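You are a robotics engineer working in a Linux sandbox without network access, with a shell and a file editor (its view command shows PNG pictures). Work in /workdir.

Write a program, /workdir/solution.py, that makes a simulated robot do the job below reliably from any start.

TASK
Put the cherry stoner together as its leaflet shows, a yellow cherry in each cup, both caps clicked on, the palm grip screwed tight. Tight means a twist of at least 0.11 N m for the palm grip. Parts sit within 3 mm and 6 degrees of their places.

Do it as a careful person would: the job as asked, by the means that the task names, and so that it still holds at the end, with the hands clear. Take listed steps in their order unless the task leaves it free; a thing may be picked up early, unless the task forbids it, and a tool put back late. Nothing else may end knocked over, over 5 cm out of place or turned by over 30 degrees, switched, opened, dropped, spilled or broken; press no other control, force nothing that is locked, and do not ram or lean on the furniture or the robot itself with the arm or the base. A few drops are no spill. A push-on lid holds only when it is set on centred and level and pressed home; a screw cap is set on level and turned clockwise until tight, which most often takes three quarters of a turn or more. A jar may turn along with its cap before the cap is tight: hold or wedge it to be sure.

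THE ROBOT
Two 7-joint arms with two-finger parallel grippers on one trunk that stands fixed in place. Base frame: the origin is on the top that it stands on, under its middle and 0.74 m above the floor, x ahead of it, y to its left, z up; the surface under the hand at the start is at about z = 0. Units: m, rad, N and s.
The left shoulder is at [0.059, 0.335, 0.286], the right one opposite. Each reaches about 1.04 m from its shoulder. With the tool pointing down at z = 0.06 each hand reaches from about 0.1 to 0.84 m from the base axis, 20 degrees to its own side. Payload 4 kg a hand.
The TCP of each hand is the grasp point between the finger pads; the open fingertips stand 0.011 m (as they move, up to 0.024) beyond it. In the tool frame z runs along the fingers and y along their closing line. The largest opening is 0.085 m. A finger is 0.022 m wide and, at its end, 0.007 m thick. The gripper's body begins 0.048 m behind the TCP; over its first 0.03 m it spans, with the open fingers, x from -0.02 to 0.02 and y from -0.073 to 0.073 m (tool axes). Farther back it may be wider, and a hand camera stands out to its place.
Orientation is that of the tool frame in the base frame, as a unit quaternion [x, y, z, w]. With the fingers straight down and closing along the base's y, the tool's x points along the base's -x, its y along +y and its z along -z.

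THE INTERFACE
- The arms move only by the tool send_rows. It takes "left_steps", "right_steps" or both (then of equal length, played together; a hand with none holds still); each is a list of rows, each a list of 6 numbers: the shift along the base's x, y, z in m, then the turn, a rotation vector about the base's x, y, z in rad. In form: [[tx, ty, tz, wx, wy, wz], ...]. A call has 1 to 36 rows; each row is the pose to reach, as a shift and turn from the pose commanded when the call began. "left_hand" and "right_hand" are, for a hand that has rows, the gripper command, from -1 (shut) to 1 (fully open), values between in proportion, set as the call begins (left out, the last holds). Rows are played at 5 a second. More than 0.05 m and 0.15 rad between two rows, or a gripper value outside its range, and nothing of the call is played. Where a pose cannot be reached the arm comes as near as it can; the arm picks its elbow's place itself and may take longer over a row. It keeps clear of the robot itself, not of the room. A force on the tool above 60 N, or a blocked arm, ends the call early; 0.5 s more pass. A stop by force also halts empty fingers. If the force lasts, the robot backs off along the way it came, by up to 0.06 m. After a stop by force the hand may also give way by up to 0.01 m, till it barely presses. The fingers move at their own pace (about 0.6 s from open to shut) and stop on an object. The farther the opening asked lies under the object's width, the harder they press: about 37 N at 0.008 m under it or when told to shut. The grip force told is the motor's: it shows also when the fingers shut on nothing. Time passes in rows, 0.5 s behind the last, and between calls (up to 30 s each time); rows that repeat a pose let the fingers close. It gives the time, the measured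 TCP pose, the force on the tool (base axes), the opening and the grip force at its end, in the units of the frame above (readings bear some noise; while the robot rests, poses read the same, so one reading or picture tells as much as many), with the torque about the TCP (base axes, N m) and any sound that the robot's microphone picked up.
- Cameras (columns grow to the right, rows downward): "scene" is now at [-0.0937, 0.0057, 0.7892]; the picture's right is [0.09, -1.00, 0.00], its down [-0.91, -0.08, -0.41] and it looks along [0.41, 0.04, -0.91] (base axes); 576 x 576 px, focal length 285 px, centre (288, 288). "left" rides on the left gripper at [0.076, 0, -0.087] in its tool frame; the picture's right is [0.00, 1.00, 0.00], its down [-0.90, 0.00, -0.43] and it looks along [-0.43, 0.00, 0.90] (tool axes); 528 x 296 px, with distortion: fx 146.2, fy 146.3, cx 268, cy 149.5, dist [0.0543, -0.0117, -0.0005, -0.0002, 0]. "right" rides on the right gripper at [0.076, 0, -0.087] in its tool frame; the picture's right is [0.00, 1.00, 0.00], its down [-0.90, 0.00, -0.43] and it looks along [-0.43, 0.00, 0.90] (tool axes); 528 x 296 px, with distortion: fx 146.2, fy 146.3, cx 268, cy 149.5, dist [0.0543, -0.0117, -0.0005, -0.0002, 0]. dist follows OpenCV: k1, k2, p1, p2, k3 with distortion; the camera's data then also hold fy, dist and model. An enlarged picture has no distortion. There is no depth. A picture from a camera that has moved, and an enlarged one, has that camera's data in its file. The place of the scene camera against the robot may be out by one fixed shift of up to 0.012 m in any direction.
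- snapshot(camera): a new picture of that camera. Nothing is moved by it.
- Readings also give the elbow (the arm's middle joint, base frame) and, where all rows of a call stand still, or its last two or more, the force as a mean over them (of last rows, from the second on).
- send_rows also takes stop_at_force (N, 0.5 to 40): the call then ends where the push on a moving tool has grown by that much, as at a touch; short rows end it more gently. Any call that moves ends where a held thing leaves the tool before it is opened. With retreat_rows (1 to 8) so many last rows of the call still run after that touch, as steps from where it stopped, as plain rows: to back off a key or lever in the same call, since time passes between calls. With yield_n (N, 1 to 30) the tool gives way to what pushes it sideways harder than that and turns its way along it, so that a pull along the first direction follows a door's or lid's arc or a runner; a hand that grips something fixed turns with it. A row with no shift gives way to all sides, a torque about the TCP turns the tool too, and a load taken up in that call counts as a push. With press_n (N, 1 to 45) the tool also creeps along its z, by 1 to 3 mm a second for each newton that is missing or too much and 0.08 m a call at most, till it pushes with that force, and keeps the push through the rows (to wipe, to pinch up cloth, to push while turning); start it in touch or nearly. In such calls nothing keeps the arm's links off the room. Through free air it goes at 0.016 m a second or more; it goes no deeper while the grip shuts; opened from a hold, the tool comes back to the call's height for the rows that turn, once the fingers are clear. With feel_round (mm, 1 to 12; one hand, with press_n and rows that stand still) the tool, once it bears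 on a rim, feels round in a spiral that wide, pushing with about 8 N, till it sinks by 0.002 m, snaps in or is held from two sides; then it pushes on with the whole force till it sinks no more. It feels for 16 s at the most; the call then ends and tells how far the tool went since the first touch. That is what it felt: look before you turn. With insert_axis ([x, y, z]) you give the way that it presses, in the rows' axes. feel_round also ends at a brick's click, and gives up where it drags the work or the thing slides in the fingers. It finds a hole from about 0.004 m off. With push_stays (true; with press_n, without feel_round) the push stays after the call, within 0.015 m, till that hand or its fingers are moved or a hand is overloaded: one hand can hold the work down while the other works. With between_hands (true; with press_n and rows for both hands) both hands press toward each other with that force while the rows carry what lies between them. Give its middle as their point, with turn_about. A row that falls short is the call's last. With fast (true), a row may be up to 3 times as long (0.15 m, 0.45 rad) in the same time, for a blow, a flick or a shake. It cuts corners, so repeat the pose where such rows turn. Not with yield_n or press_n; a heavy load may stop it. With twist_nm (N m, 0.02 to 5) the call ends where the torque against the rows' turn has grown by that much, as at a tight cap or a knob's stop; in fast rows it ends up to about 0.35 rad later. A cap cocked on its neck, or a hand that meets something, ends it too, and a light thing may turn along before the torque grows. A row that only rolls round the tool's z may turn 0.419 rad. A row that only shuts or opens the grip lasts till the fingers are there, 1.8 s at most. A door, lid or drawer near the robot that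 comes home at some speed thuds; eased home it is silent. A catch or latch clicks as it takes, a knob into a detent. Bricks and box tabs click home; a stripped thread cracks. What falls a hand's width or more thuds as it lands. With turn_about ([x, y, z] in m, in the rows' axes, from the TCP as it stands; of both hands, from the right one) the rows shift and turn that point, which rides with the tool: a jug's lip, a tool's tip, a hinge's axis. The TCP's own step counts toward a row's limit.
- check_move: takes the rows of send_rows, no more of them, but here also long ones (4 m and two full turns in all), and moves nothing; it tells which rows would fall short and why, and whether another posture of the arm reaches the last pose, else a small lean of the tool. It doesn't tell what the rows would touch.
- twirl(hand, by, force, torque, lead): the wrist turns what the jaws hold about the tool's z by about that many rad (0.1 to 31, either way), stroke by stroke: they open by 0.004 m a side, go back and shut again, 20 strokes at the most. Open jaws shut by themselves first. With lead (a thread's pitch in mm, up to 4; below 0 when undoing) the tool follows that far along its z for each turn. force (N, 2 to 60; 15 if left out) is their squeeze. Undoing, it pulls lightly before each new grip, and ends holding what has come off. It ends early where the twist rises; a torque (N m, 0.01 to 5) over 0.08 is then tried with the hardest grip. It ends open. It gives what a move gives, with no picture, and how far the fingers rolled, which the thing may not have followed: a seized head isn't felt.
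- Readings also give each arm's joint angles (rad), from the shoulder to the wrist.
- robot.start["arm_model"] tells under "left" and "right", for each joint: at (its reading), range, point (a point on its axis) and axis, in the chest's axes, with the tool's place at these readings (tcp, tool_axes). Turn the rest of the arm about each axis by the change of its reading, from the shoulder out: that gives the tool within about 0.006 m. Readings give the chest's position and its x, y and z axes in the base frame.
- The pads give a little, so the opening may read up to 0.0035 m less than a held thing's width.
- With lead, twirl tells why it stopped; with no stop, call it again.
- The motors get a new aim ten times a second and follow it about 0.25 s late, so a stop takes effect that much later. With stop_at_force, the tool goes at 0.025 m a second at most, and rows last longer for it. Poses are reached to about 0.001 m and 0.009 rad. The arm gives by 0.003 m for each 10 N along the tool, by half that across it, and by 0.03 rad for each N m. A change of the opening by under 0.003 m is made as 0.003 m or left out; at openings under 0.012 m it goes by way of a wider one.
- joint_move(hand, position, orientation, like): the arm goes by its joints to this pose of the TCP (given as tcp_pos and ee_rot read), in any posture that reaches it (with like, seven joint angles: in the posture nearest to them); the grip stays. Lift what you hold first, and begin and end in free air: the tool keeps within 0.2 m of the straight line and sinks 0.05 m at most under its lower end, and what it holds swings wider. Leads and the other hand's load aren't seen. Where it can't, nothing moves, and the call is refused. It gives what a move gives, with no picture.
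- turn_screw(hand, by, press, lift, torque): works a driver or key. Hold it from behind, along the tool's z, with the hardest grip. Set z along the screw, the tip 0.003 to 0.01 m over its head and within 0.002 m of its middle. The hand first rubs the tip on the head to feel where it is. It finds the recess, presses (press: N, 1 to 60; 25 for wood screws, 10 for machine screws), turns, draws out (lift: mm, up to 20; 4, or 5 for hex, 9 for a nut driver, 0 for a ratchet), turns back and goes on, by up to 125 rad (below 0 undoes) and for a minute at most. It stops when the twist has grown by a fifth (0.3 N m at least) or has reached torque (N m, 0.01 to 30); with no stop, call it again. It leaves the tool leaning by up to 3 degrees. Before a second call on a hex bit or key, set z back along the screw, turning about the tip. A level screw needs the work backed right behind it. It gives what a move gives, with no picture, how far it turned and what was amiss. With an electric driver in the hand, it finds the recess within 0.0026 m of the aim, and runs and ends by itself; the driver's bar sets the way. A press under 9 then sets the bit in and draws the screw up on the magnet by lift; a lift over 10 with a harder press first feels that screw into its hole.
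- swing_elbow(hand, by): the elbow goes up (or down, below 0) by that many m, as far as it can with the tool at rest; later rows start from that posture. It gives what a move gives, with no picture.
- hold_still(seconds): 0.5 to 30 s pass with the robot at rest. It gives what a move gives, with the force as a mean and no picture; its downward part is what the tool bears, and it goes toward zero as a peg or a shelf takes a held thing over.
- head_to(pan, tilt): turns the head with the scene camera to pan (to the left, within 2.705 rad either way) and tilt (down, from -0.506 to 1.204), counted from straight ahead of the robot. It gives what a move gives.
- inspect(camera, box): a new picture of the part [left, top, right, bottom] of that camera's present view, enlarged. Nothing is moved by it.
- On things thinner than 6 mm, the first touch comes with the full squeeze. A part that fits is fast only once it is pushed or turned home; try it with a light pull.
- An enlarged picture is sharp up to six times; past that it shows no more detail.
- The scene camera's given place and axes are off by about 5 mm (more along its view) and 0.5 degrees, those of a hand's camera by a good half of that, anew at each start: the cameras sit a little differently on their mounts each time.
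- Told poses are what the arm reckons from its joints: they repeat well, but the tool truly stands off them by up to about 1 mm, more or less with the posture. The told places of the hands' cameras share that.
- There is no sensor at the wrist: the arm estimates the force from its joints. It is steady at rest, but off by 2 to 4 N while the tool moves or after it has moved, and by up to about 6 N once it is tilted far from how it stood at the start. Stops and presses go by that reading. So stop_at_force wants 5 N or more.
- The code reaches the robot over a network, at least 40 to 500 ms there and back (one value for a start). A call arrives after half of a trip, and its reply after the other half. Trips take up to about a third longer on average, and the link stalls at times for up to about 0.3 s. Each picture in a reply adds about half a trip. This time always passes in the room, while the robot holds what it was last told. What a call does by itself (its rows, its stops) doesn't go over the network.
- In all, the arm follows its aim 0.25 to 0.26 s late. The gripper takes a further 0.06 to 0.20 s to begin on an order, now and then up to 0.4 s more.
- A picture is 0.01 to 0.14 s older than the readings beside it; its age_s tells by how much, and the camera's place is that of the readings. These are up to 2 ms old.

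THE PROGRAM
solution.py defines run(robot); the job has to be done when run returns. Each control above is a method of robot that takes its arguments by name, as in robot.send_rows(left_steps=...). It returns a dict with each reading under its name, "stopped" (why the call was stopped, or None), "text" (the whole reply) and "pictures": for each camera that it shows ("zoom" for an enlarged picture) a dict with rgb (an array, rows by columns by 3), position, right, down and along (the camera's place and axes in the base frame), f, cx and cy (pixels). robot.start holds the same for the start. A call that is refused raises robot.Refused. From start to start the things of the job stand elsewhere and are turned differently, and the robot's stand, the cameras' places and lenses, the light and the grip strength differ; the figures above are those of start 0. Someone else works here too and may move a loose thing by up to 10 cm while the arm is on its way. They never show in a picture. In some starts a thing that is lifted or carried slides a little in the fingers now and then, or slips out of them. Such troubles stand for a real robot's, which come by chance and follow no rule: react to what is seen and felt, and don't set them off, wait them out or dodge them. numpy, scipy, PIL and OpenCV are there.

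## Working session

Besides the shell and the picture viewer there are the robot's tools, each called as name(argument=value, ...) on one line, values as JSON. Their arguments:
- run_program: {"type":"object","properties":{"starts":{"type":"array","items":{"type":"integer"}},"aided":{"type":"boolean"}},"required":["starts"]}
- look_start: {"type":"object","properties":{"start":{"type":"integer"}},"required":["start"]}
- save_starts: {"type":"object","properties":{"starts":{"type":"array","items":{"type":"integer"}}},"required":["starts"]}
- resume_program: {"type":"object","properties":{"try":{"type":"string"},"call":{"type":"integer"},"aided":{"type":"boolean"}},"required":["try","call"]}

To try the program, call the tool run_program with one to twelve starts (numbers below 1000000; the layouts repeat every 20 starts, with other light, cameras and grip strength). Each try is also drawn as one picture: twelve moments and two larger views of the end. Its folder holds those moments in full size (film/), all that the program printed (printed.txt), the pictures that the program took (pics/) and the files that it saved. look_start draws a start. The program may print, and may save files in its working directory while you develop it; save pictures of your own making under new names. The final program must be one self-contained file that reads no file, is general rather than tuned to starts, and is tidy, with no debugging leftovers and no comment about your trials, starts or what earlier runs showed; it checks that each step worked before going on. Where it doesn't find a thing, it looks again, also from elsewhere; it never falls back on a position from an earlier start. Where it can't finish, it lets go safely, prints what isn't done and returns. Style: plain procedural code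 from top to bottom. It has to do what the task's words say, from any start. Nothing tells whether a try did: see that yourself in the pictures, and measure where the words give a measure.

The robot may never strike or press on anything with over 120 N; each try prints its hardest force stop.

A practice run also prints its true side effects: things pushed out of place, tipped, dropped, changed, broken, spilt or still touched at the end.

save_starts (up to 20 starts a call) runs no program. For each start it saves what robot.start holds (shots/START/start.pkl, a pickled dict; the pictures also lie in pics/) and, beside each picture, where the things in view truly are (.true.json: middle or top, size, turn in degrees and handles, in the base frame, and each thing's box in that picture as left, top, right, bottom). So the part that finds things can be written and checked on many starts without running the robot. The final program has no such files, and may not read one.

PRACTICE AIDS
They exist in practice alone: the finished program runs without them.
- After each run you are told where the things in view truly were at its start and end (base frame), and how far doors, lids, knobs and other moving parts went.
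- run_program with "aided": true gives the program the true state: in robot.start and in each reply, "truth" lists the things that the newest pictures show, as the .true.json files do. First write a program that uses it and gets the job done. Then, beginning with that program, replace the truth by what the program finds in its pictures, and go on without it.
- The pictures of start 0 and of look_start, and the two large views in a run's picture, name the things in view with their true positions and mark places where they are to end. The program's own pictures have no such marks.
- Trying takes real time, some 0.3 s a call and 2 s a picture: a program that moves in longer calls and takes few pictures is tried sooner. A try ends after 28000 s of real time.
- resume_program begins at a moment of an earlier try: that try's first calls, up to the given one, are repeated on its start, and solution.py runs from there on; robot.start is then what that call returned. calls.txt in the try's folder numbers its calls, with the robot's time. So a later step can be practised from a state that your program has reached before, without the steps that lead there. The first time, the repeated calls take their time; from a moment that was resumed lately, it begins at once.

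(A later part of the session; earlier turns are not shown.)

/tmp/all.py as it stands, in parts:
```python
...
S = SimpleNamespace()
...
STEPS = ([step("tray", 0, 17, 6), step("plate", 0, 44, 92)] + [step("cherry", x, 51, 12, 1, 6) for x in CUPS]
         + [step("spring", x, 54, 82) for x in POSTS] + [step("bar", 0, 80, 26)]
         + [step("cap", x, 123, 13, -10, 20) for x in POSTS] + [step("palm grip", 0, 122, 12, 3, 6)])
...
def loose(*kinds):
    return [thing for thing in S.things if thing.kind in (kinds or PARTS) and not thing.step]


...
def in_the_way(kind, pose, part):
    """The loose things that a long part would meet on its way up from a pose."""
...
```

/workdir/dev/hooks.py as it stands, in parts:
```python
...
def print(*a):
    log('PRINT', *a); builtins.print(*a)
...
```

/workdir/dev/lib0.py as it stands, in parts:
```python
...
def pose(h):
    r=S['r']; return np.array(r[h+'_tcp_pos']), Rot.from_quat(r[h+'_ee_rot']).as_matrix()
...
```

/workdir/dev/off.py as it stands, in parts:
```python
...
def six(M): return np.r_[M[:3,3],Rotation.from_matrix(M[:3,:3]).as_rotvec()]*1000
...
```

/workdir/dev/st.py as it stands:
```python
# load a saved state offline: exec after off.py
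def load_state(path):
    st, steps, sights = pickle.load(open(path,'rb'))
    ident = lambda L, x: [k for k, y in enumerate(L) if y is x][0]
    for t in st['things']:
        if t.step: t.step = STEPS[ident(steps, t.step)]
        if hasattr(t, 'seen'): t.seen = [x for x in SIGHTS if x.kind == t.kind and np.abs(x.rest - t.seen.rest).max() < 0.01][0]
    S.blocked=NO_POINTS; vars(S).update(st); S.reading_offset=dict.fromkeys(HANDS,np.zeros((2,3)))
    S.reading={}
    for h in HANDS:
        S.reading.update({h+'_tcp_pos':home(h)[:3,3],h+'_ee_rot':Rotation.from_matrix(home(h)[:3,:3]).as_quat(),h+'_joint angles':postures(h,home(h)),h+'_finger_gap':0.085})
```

run_program(starts=[82,83,85,87,88,89], aided=true)

```text
start 82: the program ran to its end; ended at 865 s after 498 calls; force stops 0; side effects: none; picture: runs/031_start82/film.png
truly, at the start (base frame, m): stone tray middle [0.463, 0.221, 0.012], turned -93.0 degrees; cup plate middle [0.277, -0.003, 0.005], turned -90.0 degrees; yellow cherry middle [0.122, 0.093, 0.012], turned -136.0 degrees; yellow cherry middle [0.394, 0.353, 0.012], turned -117.0 degrees; yellow cherry middle [0.137, 0.268, 0.012], turned 23.0 degrees; yellow cherry middle [0.405, 0.306, 0.012], turned -92.0 degrees; yellow cherry middle [0.398, 0.263, 0.012], turned -104.0 degrees; yellow cherry middle [0.159, -0.095, 0.012], turned -54.0 degrees; return spring middle [0.243, -0.21, 0.028], turned -106.0 degrees; return spring middle [0.333, -0.359, 0.028], turned -39.0 degrees; punch bar middle [0.453, -0.066, 0.037], turned -90.0 degrees; post cap middle [0.13, -0.17, 0.01], turned 103.0 degrees; post cap middle [0.505, 0.033, 0.01], turned -129.0 degrees; palm grip middle [0.322, -0.207, 0.017], turned 84.0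 degrees; cherry holder middle [0.318, 0.24, 0.007], turned -90.0 degrees; stoner base middle [0.358, -0.02, 0.068], turned -90.0 degrees
truly, at the end (base frame, m): stone tray middle [0.358, -0.02, 0.029], turned -90.0 degrees; cup plate middle [0.358, -0.02, 0.049], turned -90.0 degrees; yellow cherry middle [0.358, 0.028, 0.063], turned 103.0 degrees; yellow cherry middle [0.358, -0.1, 0.063], turned -72.0 degrees; yellow cherry middle [0.358, 0.06, 0.063], turned 158.0 degrees; yellow cherry middle [0.358, -0.068, 0.063], turned -38.0 degrees; yellow cherry middle [0.358, -0.036, 0.063], turned 163.0 degrees; yellow cherry middle [0.358, -0.004, 0.063], turned 97.0 degrees; return spring middle [0.357, -0.136, 0.082], turned -152.0 degrees; return spring middle [0.357, 0.096, 0.082], turned 51.0 degrees; punch bar middle [0.357, -0.02, 0.107], turned -90.0 degrees; post cap middle [0.358, 0.096, 0.133], turned -73.0 degrees; post cap middle [0.358, -0.136, 0.133], turned 35.0 degrees; palm grip middle [0.357, -0.02, 0.139], turned -125.0 degrees; blue chive pot middle [0.438, -0.535, 0.057], turned -90.0 degrees; yellow thyme pot middle [0.298, -0.53, 0.044], turned -90.0 degrees
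Setback: the tray has slipped.
Setback: the plate has slipped.
Setback: the bar has slipped.

start 83: the program ran to its end; ended at 1029 s after 559 calls; force stops 0; side effects: none; picture: runs/031_start83/film.png
truly, at the start (base frame, m): stone tray middle [0.478, 0.284, 0.012], turned 111.0 degrees; cup plate middle [0.253, -0.02, 0.005], turned -90.0 degrees; yellow cherry middle [0.222, 0.325, 0.012], turned 141.0 degrees; yellow cherry middle [0.301, -0.006, 0.012], turned 91.0 degrees; yellow cherry middle [0.17, 0.024, 0.012], turned -164.0 degrees; yellow cherry middle [0.17, 0.114, 0.012], turned -120.0 degrees; yellow cherry middle [0.067, 0.064, 0.012], turned 3.0 degrees; yellow cherry middle [0.264, 0.081, 0.022], turned 68.0 degrees; return spring middle [0.213, -0.004, 0.028], turned 80.0 degrees; return spring middle [0.372, -0.275, 0.028], turned 10.0 degrees; punch bar middle [0.507, -0.05, 0.037], turned -92.0 degrees; post cap middle [0.505, -0.271, 0.01], turned -160.0 degrees; post cap middle [0.216, -0.227, 0.01], turned 54.0 degrees; palm grip middle [0.11, -0.207, 0.017], turned -68.0 degrees; spring holder middle [0.428, -0.27, 0.016], turned -90.0 degrees; orange basil pot middle [0.388, -0.445, 0.046], turned -90.0 degrees
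truly, at the end (base frame, m): stone tray middle [0.357, -0.02, 0.029], turned 90.0 degrees; cup plate middle [0.358, -0.019, 0.049], turned -90.0 degrees; yellow cherry middle [0.358, 0.029, 0.063], turned -114.0 degrees; yellow cherry middle [0.358, 0.061, 0.063], turned -177.0 degrees; yellow cherry middle [0.358, -0.067, 0.063], turned -105.0 degrees; yellow cherry middle [0.358, -0.035, 0.063], turned -58.0 degrees; yellow cherry middle [0.358, -0.003, 0.063], turned 32.0 degrees; yellow cherry middle [0.358, -0.099, 0.063], turned -21.0 degrees; return spring middle [0.357, -0.136, 0.082], turned -71.0 degrees; return spring middle [0.358, 0.097, 0.082], turned 10.0 degrees; punch bar middle [0.357, -0.019, 0.107], turned 90.0 degrees; post cap middle [0.358, -0.136, 0.133], turned -69.0 degrees; post cap middle [0.358, 0.096, 0.133], turned -124.0 degrees; palm grip middle [0.357, -0.019, 0.139], turned -110.0 degrees; blue chive pot middle [0.438, -0.535, 0.057], turned -90.0 degrees; yellow thyme pot middle [0.298, -0.53, 0.044], turned -90.0 degrees
Setback: the tray has slipped.
Setback: the plate has slipped.
Setback: the bar has slipped.

start 85: the program ran to its end; ended at 1033 s after 730 calls; force stops 0; side effects: none; picture: runs/031_start85/film.png
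truly, at the start (base frame, m): stone tray middle [0.496, 0.321, 0.012], turned 3.0 degrees; cup plate middle [0.261, -0.017, 0.005], turned -92.0 degrees; yellow cherry middle [0.398, 0.251, 0.012], turned 95.0 degrees; yellow cherry middle [0.2, -0.004, 0.012], turned -74.0 degrees; yellow cherry middle [0.188, 0.059, 0.012], turned 18.0 degrees; yellow cherry middle [0.259, -0.065, 0.019], turned -73.0 degrees; yellow cherry middle [0.191, -0.098, 0.012], turned 60.0 degrees; yellow cherry middle [0.214, 0.159, 0.012], turned -13.0 degrees; return spring middle [0.161, -0.189, 0.028], turned 155.0 degrees; return spring middle [0.165, -0.276, 0.028], turned 138.0 degrees; punch bar middle [0.448, 0.058, 0.037], turned -93.0 degrees; post cap middle [0.512, -0.379, 0.01], turned 101.0 degrees; post cap middle [0.287, -0.342, 0.01], turned 50.0 degrees; palm grip middle [0.313, -0.254, 0.017], turned -118.0 degrees; cherry stoner leaflet middle [0.6, -0.008, 0.133], turned -90.0 degrees; punch bar holder middle [0.448, 0.058, 0.023], turned -93.0 degrees
truly, at the end (base frame, m): stone tray middle [0.357, -0.019, 0.029], turned 90.0 degrees; cup plate middle [0.358, -0.02, 0.049], turned -90.0 degrees; yellow cherry middle [0.358, -0.004, 0.063], turned -85.0 degrees; yellow cherry middle [0.358, 0.028, 0.063], turned -150.0 degrees; yellow cherry middle [0.358, 0.06, 0.063], turned -162.0 degrees; return spring middle [0.357, 0.097, 0.082], turned -180.0 degrees; punch bar middle [0.358, -0.019, 0.107], turned -90.0 degrees; post cap middle [0.512, -0.379, 0.01], turned 101.0 degrees; post cap middle [0.287, -0.342, 0.01], turned 50.0 degrees; palm grip middle [0.313, -0.254, 0.017], turned -118.0 degrees; stoner base middle [0.358, -0.02, 0.068], turned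 -90.0 degrees; punch bar holder middle [0.448, 0.058, 0.023], turned -93.0 degrees; cherry stoner leaflet middle [0.601, -0.01, 0.133], turned -91.0 degrees; blue chive pot middle [0.438, -0.535, 0.057], turned -90.0 degrees; spring holder middle [0.428, -0.27, 0.016], turned -90.0 degrees; cherry holder middle [0.318, 0.24, 0.007], turned -90.0 degrees
Setback: the tray has slipped.
Setback: the fingers met something on their way to the plate.
Setback: the plate has slipped.
Setback: the spring has slipped.
Setback: the base is not where it was.
Setback: the base is not where it was.
Setback: the bar has slipped.

start 87: the program ran to its end; ended at 363 s after 396 calls; force stops 0; side effects: none; picture: runs/031_start87/film.png
truly, at the start (base frame, m): stone tray middle [0.479, 0.259, 0.012], turned 90.0 degrees; cup plate middle [0.253, -0.02, 0.005], turned -90.0 degrees; yellow cherry middle [0.412, 0.204, 0.012], turned -179.0 degrees; yellow cherry middle [0.286, 0.055, 0.012], turned 4.0 degrees; yellow cherry middle [0.193, -0.054, 0.012], turned 171.0 degrees; yellow cherry middle [0.143, 0.09, 0.012], turned 125.0 degrees; yellow cherry middle [0.29, 0.35, 0.012], turned 160.0 degrees; yellow cherry middle [0.177, -0.009, 0.012], turned -131.0 degrees; return spring middle [0.174, -0.275, 0.028], turned -155.0 degrees; return spring middle [0.214, -0.336, 0.028], turned 169.0 degrees; punch bar middle [0.497, 0.012, 0.037], turned -94.0 degrees; post cap middle [0.501, -0.208, 0.01], turned 125.0 degrees; post cap middle [0.281, -0.264, 0.01], turned -104.0 degrees; palm grip middle [0.216, -0.197, 0.017], turned -33.0 degrees; cherry holder middle [0.318, 0.24, 0.007], turned -90.0 degrees; cherry stoner leaflet middle [0.647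, -0.02, 0.133], turned -90.0 degrees
truly, at the end (base frame, m): stone tray middle [0.358, -0.027, 0.033], turned 91.0 degrees; cup plate middle [0.253, -0.02, 0.005], turned -90.0 degrees; yellow cherry middle [0.412, 0.204, 0.012], turned -179.0 degrees; yellow cherry middle [0.286, 0.055, 0.012], turned 4.0 degrees; yellow cherry middle [0.193, -0.054, 0.012], turned 171.0 degrees; yellow cherry middle [0.143, 0.09, 0.012], turned 125.0 degrees; yellow cherry middle [0.29, 0.35, 0.012], turned 160.0 degrees; yellow cherry middle [0.177, -0.009, 0.012], turned -131.0 degrees; return spring middle [0.174, -0.275, 0.028], turned -155.0 degrees; return spring middle [0.214, -0.336, 0.028], turned 169.0 degrees; punch bar middle [0.497, 0.012, 0.037], turned -94.0 degrees; post cap middle [0.281, -0.264, 0.01], turned -104.0 degrees; palm grip middle [0.216, -0.197, 0.017], turned -33.0 degrees; blue chive pot middle [0.438, -0.535, 0.057], turned -90.0 degrees; orange basil pot middle [0.388, -0.445, 0.046], turned -90.0 degrees; yellow thyme pot middle [0.298, -0.53, 0.044], turned -90.0 degrees
Setback: the tray has slipped.
Setback: the base cannot be found.
Setback: the base cannot be found.
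Setback: the base cannot be found.
Setback: the base cannot be found.
Setback: the base cannot be found.
Setback: the base cannot be found.

start 88: the program ran to its end; ended at 944 s after 505 calls; force stops 0; side effects: none; picture: runs/031_start88/film.png
truly, at the start (base frame, m): stone tray middle [0.434, 0.245, 0.012], turned -85.0 degrees; cup plate middle [0.253, -0.02, 0.005], turned -90.0 degrees; yellow cherry middle [0.062, 0.229, 0.012], turned -166.0 degrees; yellow cherry middle [0.17, 0.007, 0.012], turned -88.0 degrees; yellow cherry middle [0.179, 0.114, 0.012], turned -171.0 degrees; yellow cherry middle [0.208, 0.24, 0.012], turned 111.0 degrees; yellow cherry middle [0.263, 0.369, 0.012], turned 100.0 degrees; yellow cherry middle [0.262, 0.065, 0.022], turned 118.0 degrees; return spring middle [0.29, -0.013, 0.028], turned -16.0 degrees; return spring middle [0.217, -0.09, 0.028], turned -85.0 degrees; punch bar middle [0.448, -0.019, 0.037], turned -88.0 degrees; post cap middle [0.314, -0.244, 0.01], turned 35.0 degrees; post cap middle [0.248, -0.255, 0.01], turned 14.0 degrees; palm grip middle [0.256, -0.368, 0.017], turned -164.0 degrees; punch bar holder middle [0.448, -0.019, 0.023], turned -88.0 degrees; stoner base middle [0.358, -0.02, 0.068], turned -90.0 degrees
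truly, at the end (base frame, m): stone tray middle [0.358, -0.02, 0.029], turned -90.0 degrees; cup plate middle [0.358, -0.019, 0.049], turned -90.0 degrees; yellow cherry middle [0.358, 0.061, 0.063], turned -46.0 degrees; yellow cherry middle [0.358, -0.067, 0.063], turned -59.0 degrees; yellow cherry middle [0.358, -0.035, 0.063], turned -109.0 degrees; yellow cherry middle [0.358, -0.003, 0.063], turned 8.0 degrees; yellow cherry middle [0.358, 0.029, 0.063], turned 10.0 degrees; yellow cherry middle [0.358, -0.099, 0.063], turned -164.0 degrees; return spring middle [0.357, -0.135, 0.082], turned 135.0 degrees; return spring middle [0.358, 0.096, 0.082], turned 96.0 degrees; punch bar middle [0.358, -0.019, 0.107], turned -90.0 degrees; post cap middle [0.358, -0.136, 0.133], turned 20.0 degrees; post cap middle [0.358, 0.096, 0.133], turned -25.0 degrees; palm grip middle [0.358, -0.019, 0.139], turned -177.0 degrees; blue chive pot middle [0.438, -0.535, 0.057], turned -90.0 degrees; yellow thyme pot middle [0.298, -0.53, 0.044], turned -90.0 degrees
Setback: the tray has slipped.
Setback: the plate has slipped.
Setback: the bar has slipped.

start 89: the program ran to its end; ended at 1400 s after 761 calls; force stops 0; side effects: none; picture: runs/031_start89/film.png
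truly, at the start (base frame, m): stone tray middle [0.488, 0.385, 0.012], turned -133.0 degrees; cup plate middle [0.17, -0.001, 0.005], turned 91.0 degrees; yellow cherry middle [0.277, 0.434, 0.012], turned 173.0 degrees; yellow cherry middle [0.049, 0.233, 0.012], turned 55.0 degrees; yellow cherry middle [0.332, 0.479, 0.012], turned -149.0 degrees; yellow cherry middle [0.147, 0.338, 0.012], turned -75.0 degrees; yellow cherry middle [0.251, 0.214, 0.012], turned -87.0 degrees; yellow cherry middle [0.168, 0.281, 0.012], turned 12.0 degrees; return spring middle [0.477, -0.149, 0.028], turned 171.0 degrees; return spring middle [0.43, -0.052, 0.028], turned 170.0 degrees; punch bar middle [0.456, 0.138, 0.037], turned -87.0 degrees; post cap middle [0.275, -0.111, 0.01], turned 85.0 degrees; post cap middle [0.257, -0.292, 0.01], turned 13.0 degrees; palm grip middle [0.157, -0.224, 0.017], turned 110.0 degrees; cherry holder middle [0.318, 0.34, 0.007], turned -90.0 degrees; spring holder middle [0.428, -0.17, 0.016], turned -90.0 degrees
truly, at the end (base frame, m): stone tray middle [0.402, 0.23, 0.027], turned -91.0 degrees; cup plate middle [0.17, -0.001, 0.005], turned 91.0 degrees; yellow cherry middle [0.277, 0.434, 0.012], turned 173.0 degrees; yellow cherry middle [0.049, 0.233, 0.012], turned 55.0 degrees; yellow cherry middle [0.332, 0.479, 0.012], turned -149.0 degrees; yellow cherry middle [0.147, 0.338, 0.012], turned -75.0 degrees; yellow cherry middle [0.251, 0.214, 0.012], turned -87.0 degrees; yellow cherry middle [0.168, 0.281, 0.012], turned 12.0 degrees; return spring middle [0.477, -0.149, 0.028], turned 171.0 degrees; return spring middle [0.43, -0.052, 0.028], turned 170.0 degrees; punch bar middle [0.452, 0.137, 0.04], turned -87.0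 degrees; post cap middle [0.275, -0.111, 0.01], turned 85.0 degrees; post cap middle [0.257, -0.292, 0.01], turned 13.0 degrees; palm grip middle [0.157, -0.224, 0.017], turned 110.0 degrees; planter tank middle [0.433, -0.66, 0.034], turned -90.0 degrees; herb planter leaflet middle [0.647, -0.66, 0.133], turned -90.0 degrees
Setback: the tray has slipped.
Not done: tray, plate, cherry, cherry, cherry, cherry, cherry, cherry, spring, spring, bar, cap, cap, palm grip
```

```bash
cd /workdir && grep -H "TESTDROP\|AFTER" runs/031*/log.txt | sed 's/runs.031_//; s/.log.txt//' | cut -c1-150; echo; grep -v "inspect\|hand=1.0" runs/031_start89/log.txt | awk '{n=substr($1,2)+0} n>=62 && n<160' | cut -c1-190 | head -50
```

```text
start82:[61 82] TESTDROP tray 0.47 [446.9, 179.0, 149.7, 0.0, -0.3, 87.8]
start82:[63 85] AFTER [([0.445, 0.165, 0.012], 0, -93.0), ([0.445, 0.165, 0.012], 0, -93.0)]
start82:[157 207] TESTDROP plate 1.01 [357.4, -21.4, 161.0, -0.2, 0.2, -89.7]
start82:[159 210] AFTER [([0.359, -0.02, 0.049], 0, -90.0), ([0.359, -0.02, 0.049], 0, -90.0)]
start82:[377 566] TESTDROP bar 1.06 [356.4, -21.6, 131.4, -0.2, -0.2, -89.7]
start82:[379 568] AFTER [([0.358, -0.021, 0.107], 0, -90.0), ([0.358, -0.021, 0.107], 0, -90.0)]
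start83:[61 89] TESTDROP tray 0.56 [445.4, 164.2, 153.0, -0.1, -0.1, 103.0]
start83:[63 92] AFTER [([0.447, 0.148, 0.012], 0, 99.0), ([0.447, 0.148, 0.012], 0, 99.0)]
start83:[173 261] TESTDROP plate 0.95 [358.3, -20.6, 161.4, 0.1, 0.2, -89.9]
start83:[175 264] AFTER [([0.358, -0.019, 0.049], 0, -90.0), ([0.358, -0.019, 0.049], 0, -90.0)]
start83:[390 639] TESTDROP bar 0.58 [470.2, -43.2, 92.8, 0.2, -0.4, -91.2]
start83:[392 642] AFTER [([0.428, -0.041, 0.011], 70, -91.0), ([0.428, -0.041, 0.011], 70, -91.0)]
start85:[61 84] TESTDROP tray 0.40 [495.1, 293.3, 268.3, -0.4, -0.5, 175.2]
start85:[63 87] AFTER [([0.405, 0.351, 0.02], 9, 18.0), ([0.405, 0.351, 0.02], 9, 18.0)]
start85:[290 349] TESTDROP plate 0.98 [358.7, -19.4, 161.3, 0.1, -0.1, 89.9]
start85:[292 353] AFTER [([0.358, -0.02, 0.049], 0, -90.0), ([0.358, -0.02, 0.049], 0, -90.0)]
start85:[724 1029] TESTDROP bar 1.02 [359.0, -19.2, 130.9, -0.0, -0.1, 89.6]
start85:[726 1031] AFTER [([0.358, -0.019, 0.107], 0, -90.0), ([0.358, -0.019, 0.107], 0, -90.0)]
start87:[99 145] TESTDROP tray 0.87 [374.1, 21.0, 157.6, 0.1, -0.0, 89.8]
start87:[101 148] AFTER [([0.358, -0.027, 0.033], 2, 91.0), ([0.358, -0.027, 0.033], 2, 91.0)]
start88:[61 86] TESTDROP tray 0.91 [372.7, 23.5, 158.8, -0.3, 0.1, 91.0]
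start88:[63 90] AFTER [([0.358, -0.02, 0.029], 0, -90.0), ([0.358, -0.02, 0.029], 0, -90.0)]
start88:[146 216] TESTDROP plate 0.97 [358.3, -20.0, 160.9, 0.0, 0.2, -90.2]
start88:[148 219] AFTER [([0.358, -0.019, 0.049], 0, -90.0), ([0.358, -0.019, 0.049], 0, -90.0)]
start88:[367 605] TESTDROP bar 0.72 [387.0, -19.9, 123.0, -0.1, -0.1, -89.2]
start88:[369 607] AFTER [([0.358, -0.02, 0.107], 0, -90.0), ([0.358, -0.02, 0.107], 0, -90.0)]
start89:[61 80] TESTDROP tray 0.66 [436.4, 228.8, 153.7, -0.0, -0.2, 68.5]
start89:[63 82] AFTER [([0.402, 0.23, 0.027], 11, -91.0), ([0.402, 0.23, 0.027], 11, -91.0)]

[62 81]    rows left 3 hand=0.41 -> [422.8, 187.7, 182.4] gap 59.8 F [1.1, 1.2, -0.2]  {'heard': 'thud'}
[63 82]    rows left 1 hand=-1.0 -> [422.8, 187.8, 182.4] gap 0.0 F [1.1, 1.2, -0.2]  
[63 82] AFTER [([0.402, 0.23, 0.027], 11, -91.0), ([0.402, 0.23, 0.027], 11, -91.0)]
[66 90]     joint_move {'hand': 'left', 'position': [0.35827815213748887, 0.07936857700482144, 0.18714454789527565], 'orientation': [-0.7067535421651746, 0.7074598438335413, 1.21671789682665
[66 90] PRINT Setback: the tray has slipped.
[67 92]    rows left 1 hand=0.34 -> [358.1, 78.6, 188.0] gap 56.8 F [1.6, 0.2, 1.9]  
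[68 95]    rows left 2 stop=8.0 -> [358.1, 78.5, 258.0] gap 56.8 F [-0.1, -0.7, 0.0]  
[117 125] stock missing [] mounted 0 27.0s clutter 98 [('base', [357, 79, 0], 1.53), ('tray', [402, 226, 20], 1.38), ('plate', [169, 0, 0], 1.79), ('leaflet', [531, 25, 0], 1.07), ('bar', [4
[117 125] WORK tray [0.0, 0.0, 17.0]
[117 125]  plan bar left cost 1.11 (-26, 0, 0) gap 42.0 from [454.4, 137.0, 9.4] to [455.8, 111.1, 61.5]
[118 160]    rows left 17 hand=-0.01 -> [460.5, 110.6, 130.6] gap 42.5 F [0.2, -0.3, 0.0]  
[120 160]   confirm bar match 0.96 moved [0.9, 0.1, -0.2] turned [0.0, 0.0, 0.0] (2 pics to #88)
[121 164]    rows left 3 stop=8.0 -> [458.2, 111.5, 60.5] gap 42.5 F [0.6, 0.4, 1.8]  
[123 164]   confirm bar match 0.96 moved [-0.2, 0.1, 0.1] turned [0.0, 0.0, 0.0] (2 pics to #90)
[124 165]    rows left 1 hand=-1.0 -> [458.3, 111.4, 61.0] gap 24.1 F [0.3, 0.4, 1.4]  
[125 168]    rows left 2 stop=15 -> [460.8, 111.2, 131.4] gap 24.1 F [1.4, 0.7, -2.2]  
[126 170]    rows left 5  -> [456.0, 110.7, 131.7] gap 24.1 F [0.8, 0.6, -3.1]  
[127 173]    rows left 2 stop=8.0 -> [455.7, 110.7, 70.5] gap 24.1 F [0.0, -0.1, -1.2]  
[127 173]   feel to [455.8, 111.1, 61.5]
[128 175]    rows left 6 stop=6.0 -> [455.9, 110.8, 61.5] gap 24.1 F [1.3, 0.1, -0.2]  
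[129 176]    rows left 1 hand=-0.22 -> [455.9, 110.7, 61.6] gap 33.7 F [0.8, 0.1, 1.6]  
[130 179]    rows left 2 stop=8.0 -> [456.1, 110.5, 131.7] gap 33.7 F [0.7, 0.4, 0.5]  
[133 179]   confirm bar match 0.98 moved [0.4, -0.1, -1.0] turned [0.0, 0.0, -0.0] (3 pics to #93)
[133 179] WORK tray [0.0, 0.0, 17.0]
[133 179]  plan bar left cost 1.01 (-26, 0, 0) gap 42.0 from [454.8, 136.7, 10.0] to [455.8, 111.1, 61.5]
[134 191]    rows left 5 hand=-0.01 -> [456.0, 110.6, 131.4] gap 42.5 F [0.7, 0.5, 0.5]  
[136 191]   confirm bar match 0.97 moved [0.1, 0.2, -0.6] turned [0.0, -0.0, 0.0] (2 pics to #95)
[137 195]    rows left 3 stop=8.0 -> [456.0, 111.1, 61.4] gap 42.5 F [0.6, -0.6, 1.3]  
[139 195]   confirm bar match 0.96 moved [-0.2, -0.0, -0.2] turned [0.0, 0.0, -0.0] (2 pics to #97)
[140 197]    rows left 1 hand=-1.0 -> [456.6, 110.9, 62.1] gap 24.1 F [0.8, -0.5, 1.4]  
[141 200]    rows left 2 stop=15 -> [456.5, 111.0, 131.6] gap 24.1 F [0.4, 1.3, -3.4]  
[142 202]    rows left 5  -> [456.3, 110.9, 131.2] gap 24.1 F [0.4, 1.4, -3.5]  
[143 205]    rows left 2 stop=8.0 -> [455.6, 111.0, 70.1] gap 24.1 F [0.8, 1.1, 0.3]  
[143 205]   feel to [455.8, 111.1, 61.5]
[144 206]    rows left 6 stop=6.0 -> [456.2, 110.8, 62.1] gap 24.1 F [1.1, 0.5, -1.3]  
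[145 207]    rows left 1 hand=-0.22 -> [456.2, 110.7, 61.0] gap 33.7 F [0.9, 0.7, 1.0]  
[146 211]    rows left 2 stop=8.0 -> [456.1, 111.3, 131.7] gap 33.7 F [0.9, 0.5, -0.2]  
[149 211]   confirm bar match 0.98 moved [0.6, -0.3, -0.9] turned [0.0, 0.0, -0.1] (3 pics to #100)
[149 211] WORK tray [0.0, 0.0, 17.0]
[149 211]  plan bar left cost 1.01 (-26, 0, 0) gap 42.0 from [455.1, 136.5, 10.0] to [455.8, 111.1, 61.5]
[150 221]    rows left 5 hand=-0.01 -> [456.6, 111.3, 131.3] gap 42.5 F [0.8, 0.4, 0.1]  
[152 221]   confirm bar match 0.97 moved [0.1, -0.0, -0.5] turned [0.0, 0.0, -0.0] (2 pics to #102)
[153 225]    rows left 3 stop=8.0 -> [456.4, 110.9, 61.0] gap 42.5 F [1.4, -0.3, 1.4]  
[155 225]   confirm bar match 0.96 moved [-0.2, 0.2, -0.2] turned [0.0, 0.0, 0.0] (2 pics to #104)
[156 227]    rows left 1 hand=-1.0 -> [456.6, 110.8, 61.4] gap 24.1 F [0.0, -0.3, 2.2]  
[157 230]    rows left 2 stop=15 -> [456.6, 110.6, 131.9] gap 24.1 F [0.0, -0.3, -1.4]  
[158 232]    rows left 5  -> [456.4, 110.8, 131.4] gap 24.1 F [0.0, -0.2, -1.4]  
[159 235]    rows left 2 stop=8.0 -> [456.1, 111.0, 70.3] gap 24.1 F [1.1, 0.1, -1.4]  
[159 235]   feel to [455.8, 111.1, 61.5]
```

```bash
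cd /workdir && grep -v "inspect\|hand=1.0" runs/031_start85/log.txt | grep -B7 "PRINT" | cut -c1-200 | sed -n '9,70p'; grep -v "inspect\|hand=1.0" runs/031_start87/log.txt | grep -A6 AFTER | cut -c1-300
```

```text
--
[220 266]    rows right 1 stop=8.0 -> [357.4, -20.0, 184.4] gap 56.0 F [-0.3, 0.5, 0.9]  
[222 266]   confirm base match 0.95 moved [-0.5, -0.3, 0.0] turned [-0.0, -0.0, 0.0] (2 pics to #145)
[222 266]  plan plate right cost 0.38 (0, 0, 0) gap 56.0 from [260.0, -17.5, 0.0] to [357.2, -20.0, 68.2]
[223 269]    rows right 7 hand=0.32 -> [259.5, -17.7, 99.9] gap 56.0 F [0.7, 0.6, 0.2]  
[224 269]    rows right 1 stop=8.0 -> [259.8, -17.6, 94.5] gap 56.0 F [0.2, 0.5, 0.8]  
[226 269]   confirm plate match 0.98 moved [-0.2, -1.2, 1.2] turned [-0.0, 0.0, -0.0] (2 pics to #147)
[227 273]    rows right 3 stop=8.0 -> [259.6, -18.8, 28.3] gap 56.4 F [-0.2, 0.2, 1.5]  {'stopped': 'stopped in r..: the force on the tool changed ', 'stopped in row 3 (right hand)': 'the force on the
[227 273] PRINT Setback: the fingers met something on their way to the plate.
--
[289 347]    rows left 2 stop=15 -> [242.1, -61.3, 94.3] gap 38.0 F [-2.0, -1.4, -2.2]  
[290 349]    rows left 7  -> [358.7, -19.3, 185.4] gap 38.0 F [-1.5, -1.5, -2.9]  
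[290 349] TESTDROP plate 0.98 [358.7, -19.4, 161.3, 0.1, -0.1, 89.9]
[291 352]    rows left 3 hand=0.18 -> [358.8, -19.2, 185.3] gap 50.3 F [-1.4, -1.1, -1.6]  
[292 353]    rows left 1 hand=-1.0 -> [358.8, -19.2, 185.4] gap 0.0 F [-1.5, -1.0, -1.3]  
[292 353] AFTER [([0.358, -0.02, 0.049], 0, -90.0), ([0.358, -0.02, 0.049], 0, -90.0)]
[295 355]     joint_move {'hand': 'left', 'position': [0.3588385518462292, -0.019171061949351493, 0.1850648334565795], 'orientation': [-0.7058648010297663, 0.708346583719586, 2.685784173886892e-10, 9.
[295 355] PRINT Setback: the plate has slipped.
--
[457 641]   confirm spring match 0.74 moved [3.6, -0.3, 0.1] turned [-0.0, -0.0, 0.0] (1 pics to #276)
[458 645]    rows left 3 stop=8.0 -> [162.6, -189.4, 56.3] gap 32.5 F [-0.5, -2.3, 0.5] sw 0.75 
[459 645]   confirm spring match 0.71 moved [0.1, 0.3, -0.0] turned [-0.0, 0.0, 0.0] (1 pics to #277)
[460 646]    rows left 1 hand=-1.0 -> [162.9, -189.2, 57.5] gap 14.1 F [-0.4, -2.2, 0.6] sw 0.75 
[461 646]   grip spring match 0.71 moved [-0.5, 0.2, -0.1] turned [-0.0, -0.0, -0.0] (1 pics to #278)
[462 650]    rows left 2 stop=15 -> [162.9, -189.1, 127.3] gap 14.1 F [0.2, -1.2, -1.2] sw 0.76 
[463 655]    rows left 33  -> [299.1, -152.2, 200.4] gap 0.0 F [-2.8, -1.1, -0.5]  {'stopped': 'stopped in r..: the held thing left the tool; ', 'heard': 'thud', 'stopped in row 24 (left hand)': 'the 
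[463 655] PRINT Setback: the spring has slipped.
--
[542 761]    rows right 1 hand=-1.0 -> [313.5, -212.7, 28.1] gap 14.4 F [-0.9, 1.9, 0.1]  
[543 761]   grip spring match 0.40 moved [-2.0, 0.9, -0.0] turned [-0.0, 0.0, 0.0] (1 pics to #332)
[544 764]    rows right 2 stop=15 -> [321.6, -229.6, 94.7] gap 14.4 F [-0.3, 1.7, -0.7]  
[545 772]    rows right 27  -> [335.4, 97.2, 369.9] gap 14.4 F [-1.6, -0.3, 0.5]  
[546 779]    rows right 4 stop=8.0 -> [336.0, 96.7, 212.6] gap 14.4 F [-0.5, 0.4, 0.9]  
[548 779]   load  spring match 0.54 moved [-0.0, 1.3, 0.5] turned [0.0, -0.0, 0.0] (2 pics to #334) 
[550 779]   confirm FAILED base match 0.00 moved [0.0, 0.0, 0.0] turned [-0.0, -0.0, 0.0] (2 pics to #336)
[550 779] PRINT Setback: the base is not where it was.
--
[611 874]   confirm spring match 0.56 moved [0.9, -0.3, 1.2] turned [-0.0, -0.0, 0.4] (1 pics to #378)
[612 875]    rows right 1 hand=-1.0 -> [212.4, 52.6, 27.2] gap 14.1 F [-1.0, -0.3, 0.0]  
[613 875]   grip spring match 0.29 moved [1.3, -1.1, 0.5] turned [-0.0, -0.0, -0.0] (1 pics to #379)
[614 878]    rows right 2 stop=15 -> [185.3, 69.8, 83.8] gap 14.1 F [-0.7, -0.4, -0.4]  
[615 883]    rows right 19  -> [362.1, 76.7, 219.6] gap 14.1 F [0.8, 0.2, -1.4] sw 0.88 
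[617 883]   load  spring match 0.49 moved [-0.4, 1.2, -1.8] turned [0.0, 0.0, 0.0] (2 pics to #381) 
[619 883]   confirm FAILED base match 0.00 moved [0.0, 0.0, 0.0] turned [0.0, -0.0, -0.0] (2 pics to #383)
[619 883] PRINT Setback: the base is not where it was.
--
[723 1027]    rows left 2 stop=15 -> [448.5, 58.8, 131.3] gap 23.9 F [-3.4, -2.4, -2.5]  
[724 1029]    rows left 6  -> [359.0, -18.9, 182.4] gap 23.9 F [-0.8, -1.1, -3.9]  
[724 1029] TESTDROP bar 1.02 [359.0, -19.2, 130.9, -0.0, -0.1, 89.6]
[725 1030]    rows left 3 hand=-0.15 -> [359.2, -18.9, 182.4] gap 36.5 F [-1.2, -0.2, -1.0]  
[726 1031]    rows left 1 hand=-1.0 -> [359.2, -18.9, 182.3] gap 0.0 F [-1.2, -0.2, -1.1]  
[726 1031] AFTER [([0.358, -0.019, 0.107], 0, -90.0), ([0.358, -0.019, 0.107], 0, -90.0)]
[729 1033]     joint_move {'hand': 'left', 'position': [0.3588369857575793, -0.01894165093934388, 0.18249019821570764], 'orientation': [-0.7059818858671078, 0.7082298898151095, 5.867617968058449e-10, 
[729 1033] PRINT Setback: the bar has slipped.
[101 148] AFTER [([0.358, -0.027, 0.033], 2, 91.0), ([0.358, -0.027, 0.033], 2, 91.0)]
[104 151]     joint_move {'hand': 'left', 'position': [0.3574570488901481, -0.019291173513037625, 0.18647000659760507], 'orientation': [0.7071796656754404, -0.7070338891843672, -8.219097347607733e-11, -7.101619563902007e-11], 'like': [0.4398388799694398, 0.5420433019158803, -0.6489953850006813, 1.65
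[104 151] PRINT Setback: the tray has slipped.
[105 153]    rows left 1 hand=0.34 -> [356.9, -18.0, 187.2] gap 57.2 F [1.7, 0.0, -0.5]  
[106 156]    rows left 2 stop=8.0 -> [357.0, -17.4, 257.7] gap 57.2 F [0.3, -1.4, -0.6]  
[155 194] PRINT Setback: the base cannot be found.
[203 228] PRINT Setback: the base cannot be found.
```

```bash
cd /workdir && cat dev/v.py; python3 - <<'EOF'
from PIL import Image
import glob
f=sorted(glob.glob('runs/031_start89/pics/*.png')); print(len(f), f[45:50])
EOF
python3 dev/v.py 031_start89:49 031_start89:50 031_start89:56 031_start89:63 031_start89:64 031_start89:72
```

```text
import sys
__name__='x'
exec(open('/workdir/dev/fv.py').read())
items=[]
for a in sys.argv[1:]:
    r,n=a.split(':'); d=loadfit('%s/fit%04d.pkl'%(glob.glob('runs/'+r+'*')[0],int(n)))
    items+=[('%s %s %.2f'%(a,d['kind'],d['match']),cv2.resize(im,(528,int(528*im.shape[0]/im.shape[1]))) if im.shape[0]<im.shape[1] else cv2.resize(im,(296,296))) for im in draw(d)]
sheet(items,cols=3)
372 ['runs/031_start89/pics/061_zoom.png', 'runs/031_start89/pics/062_zoom.png', 'runs/031_start89/pics/064_zoom.png', 'runs/031_start89/pics/065_zoom.png', 'runs/031_start89/pics/073_scene.png']Traceback (most recent call last):
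  File "/workdir/dev/v.py", line 6, in <module>
    r,n=a.split(':'); d=loadfit('%s/fit%04d.pkl'%(glob.glob('runs/'+r+'*')[0],int(n)))
                        ~~~~~~~^^^^^^^^^^^^^^^^^^^^^^^^^^^^^^^^^^^^^^^^^^^^^^^^^^^^^^^
  File "<string>", line 4, in loadfit
FileNotFoundError: [Errno 2] No such file or directory: 'runs/031_start89/fit0049.pkl'
```

View /tmp/a.png

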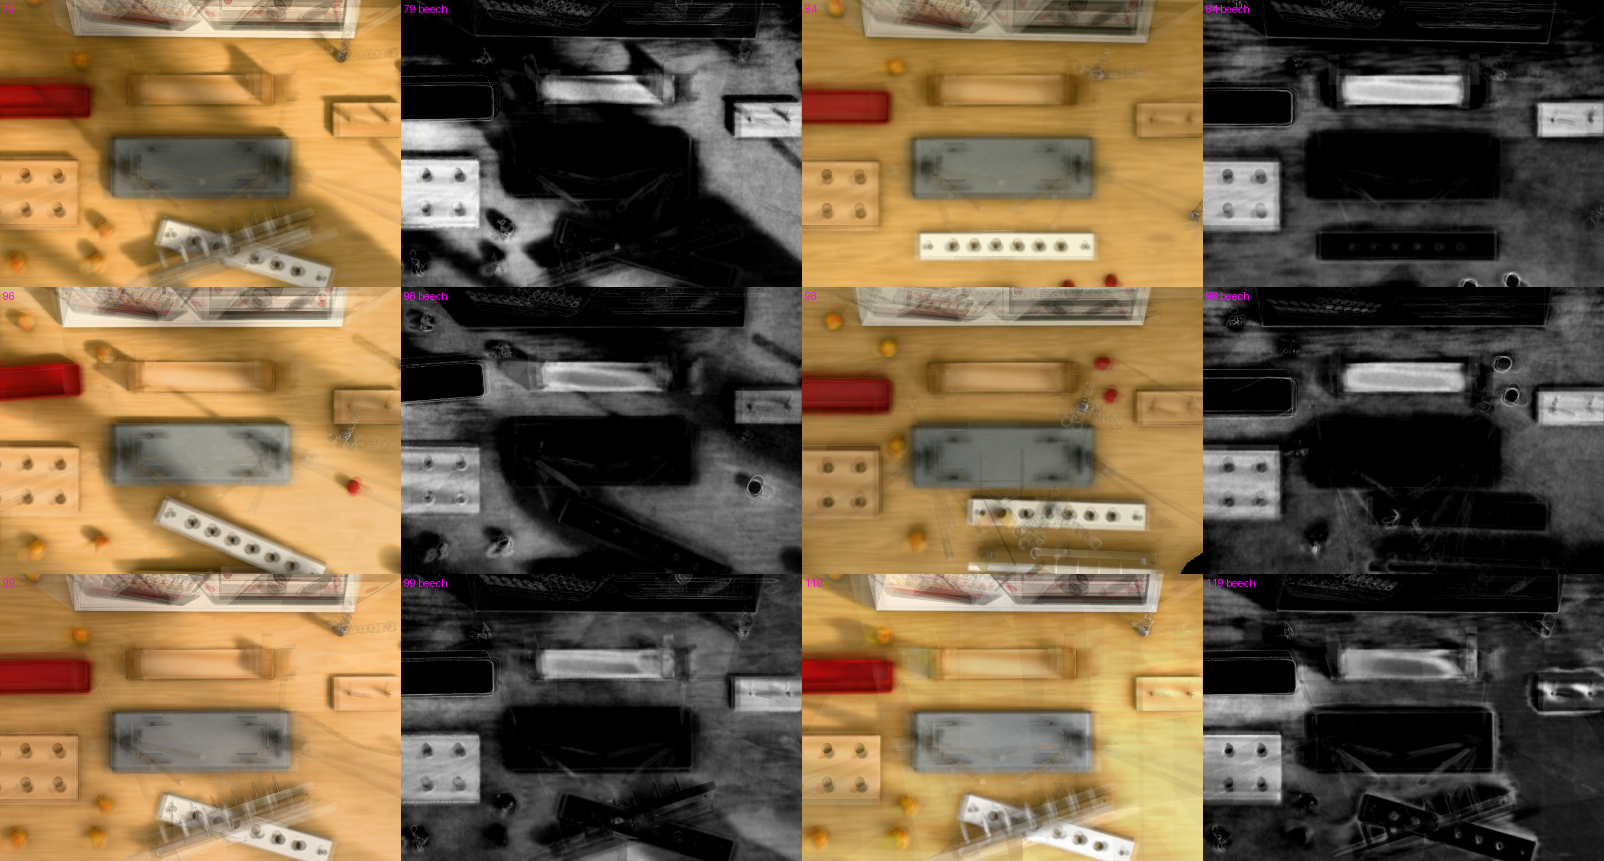

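```bash
cd /workdir && python3 - <<'EOF'
from PIL import Image
import glob
f=sorted(glob.glob('runs/031_start89/pics/*.png')); i=f.index('runs/031_start89/pics/073_scene.png')
print([x.split('/')[-1] for x in f[i:i+16]])
z=[x for x in f[i:] if 'zoom' in x]
M=Image.new('RGB',(1152,576)); M.paste(Image.open(z[5]).resize((576,576)),(0,0)); M.paste(Image.open(z[6]).resize((576,576)),(576,0)); M.save('/tmp/a.png')
EOF
cat > /tmp/p3.py <<'EOF'
__name__='x'
exec(open('/workdir/dev/off.py').read()); exec(open('/workdir/dev/st.py').read())
load_state('runs/031_start89/state0117.pkl')
for t in loose('tray','bar'): print(t.kind, six(t.pose), t.merit)
t=loose('tray')[0]; print([x.kind for x in in_the_way('tray',t.pose,t)],[x.kind for x in in_the_way('tray',S.base.pose@STEPS[0].seat,t)])
EOF
python3 /tmp/p3.py
```

```text
['073_scene.png', '074_left.png', '083_zoom.png', '084_zoom.png', '085_zoom.png', '086_zoom.png', '087_zoom.png', '088_zoom.png', '089_zoom.png', '090_zoom.png', '093_zoom.png', '094_zoom.png', '095_zoom.png', '096_zoom.png', '097_zoom.png', '098_zoom.png']
tray [ 402.4891  226.7706   19.9777    0.        0.     1521.3561] 1.3791749177601822
bar [ 454.4423  137.021     9.4213   29.6638   30.1814 1623.5265] 1.8750651589630218
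[] []
```

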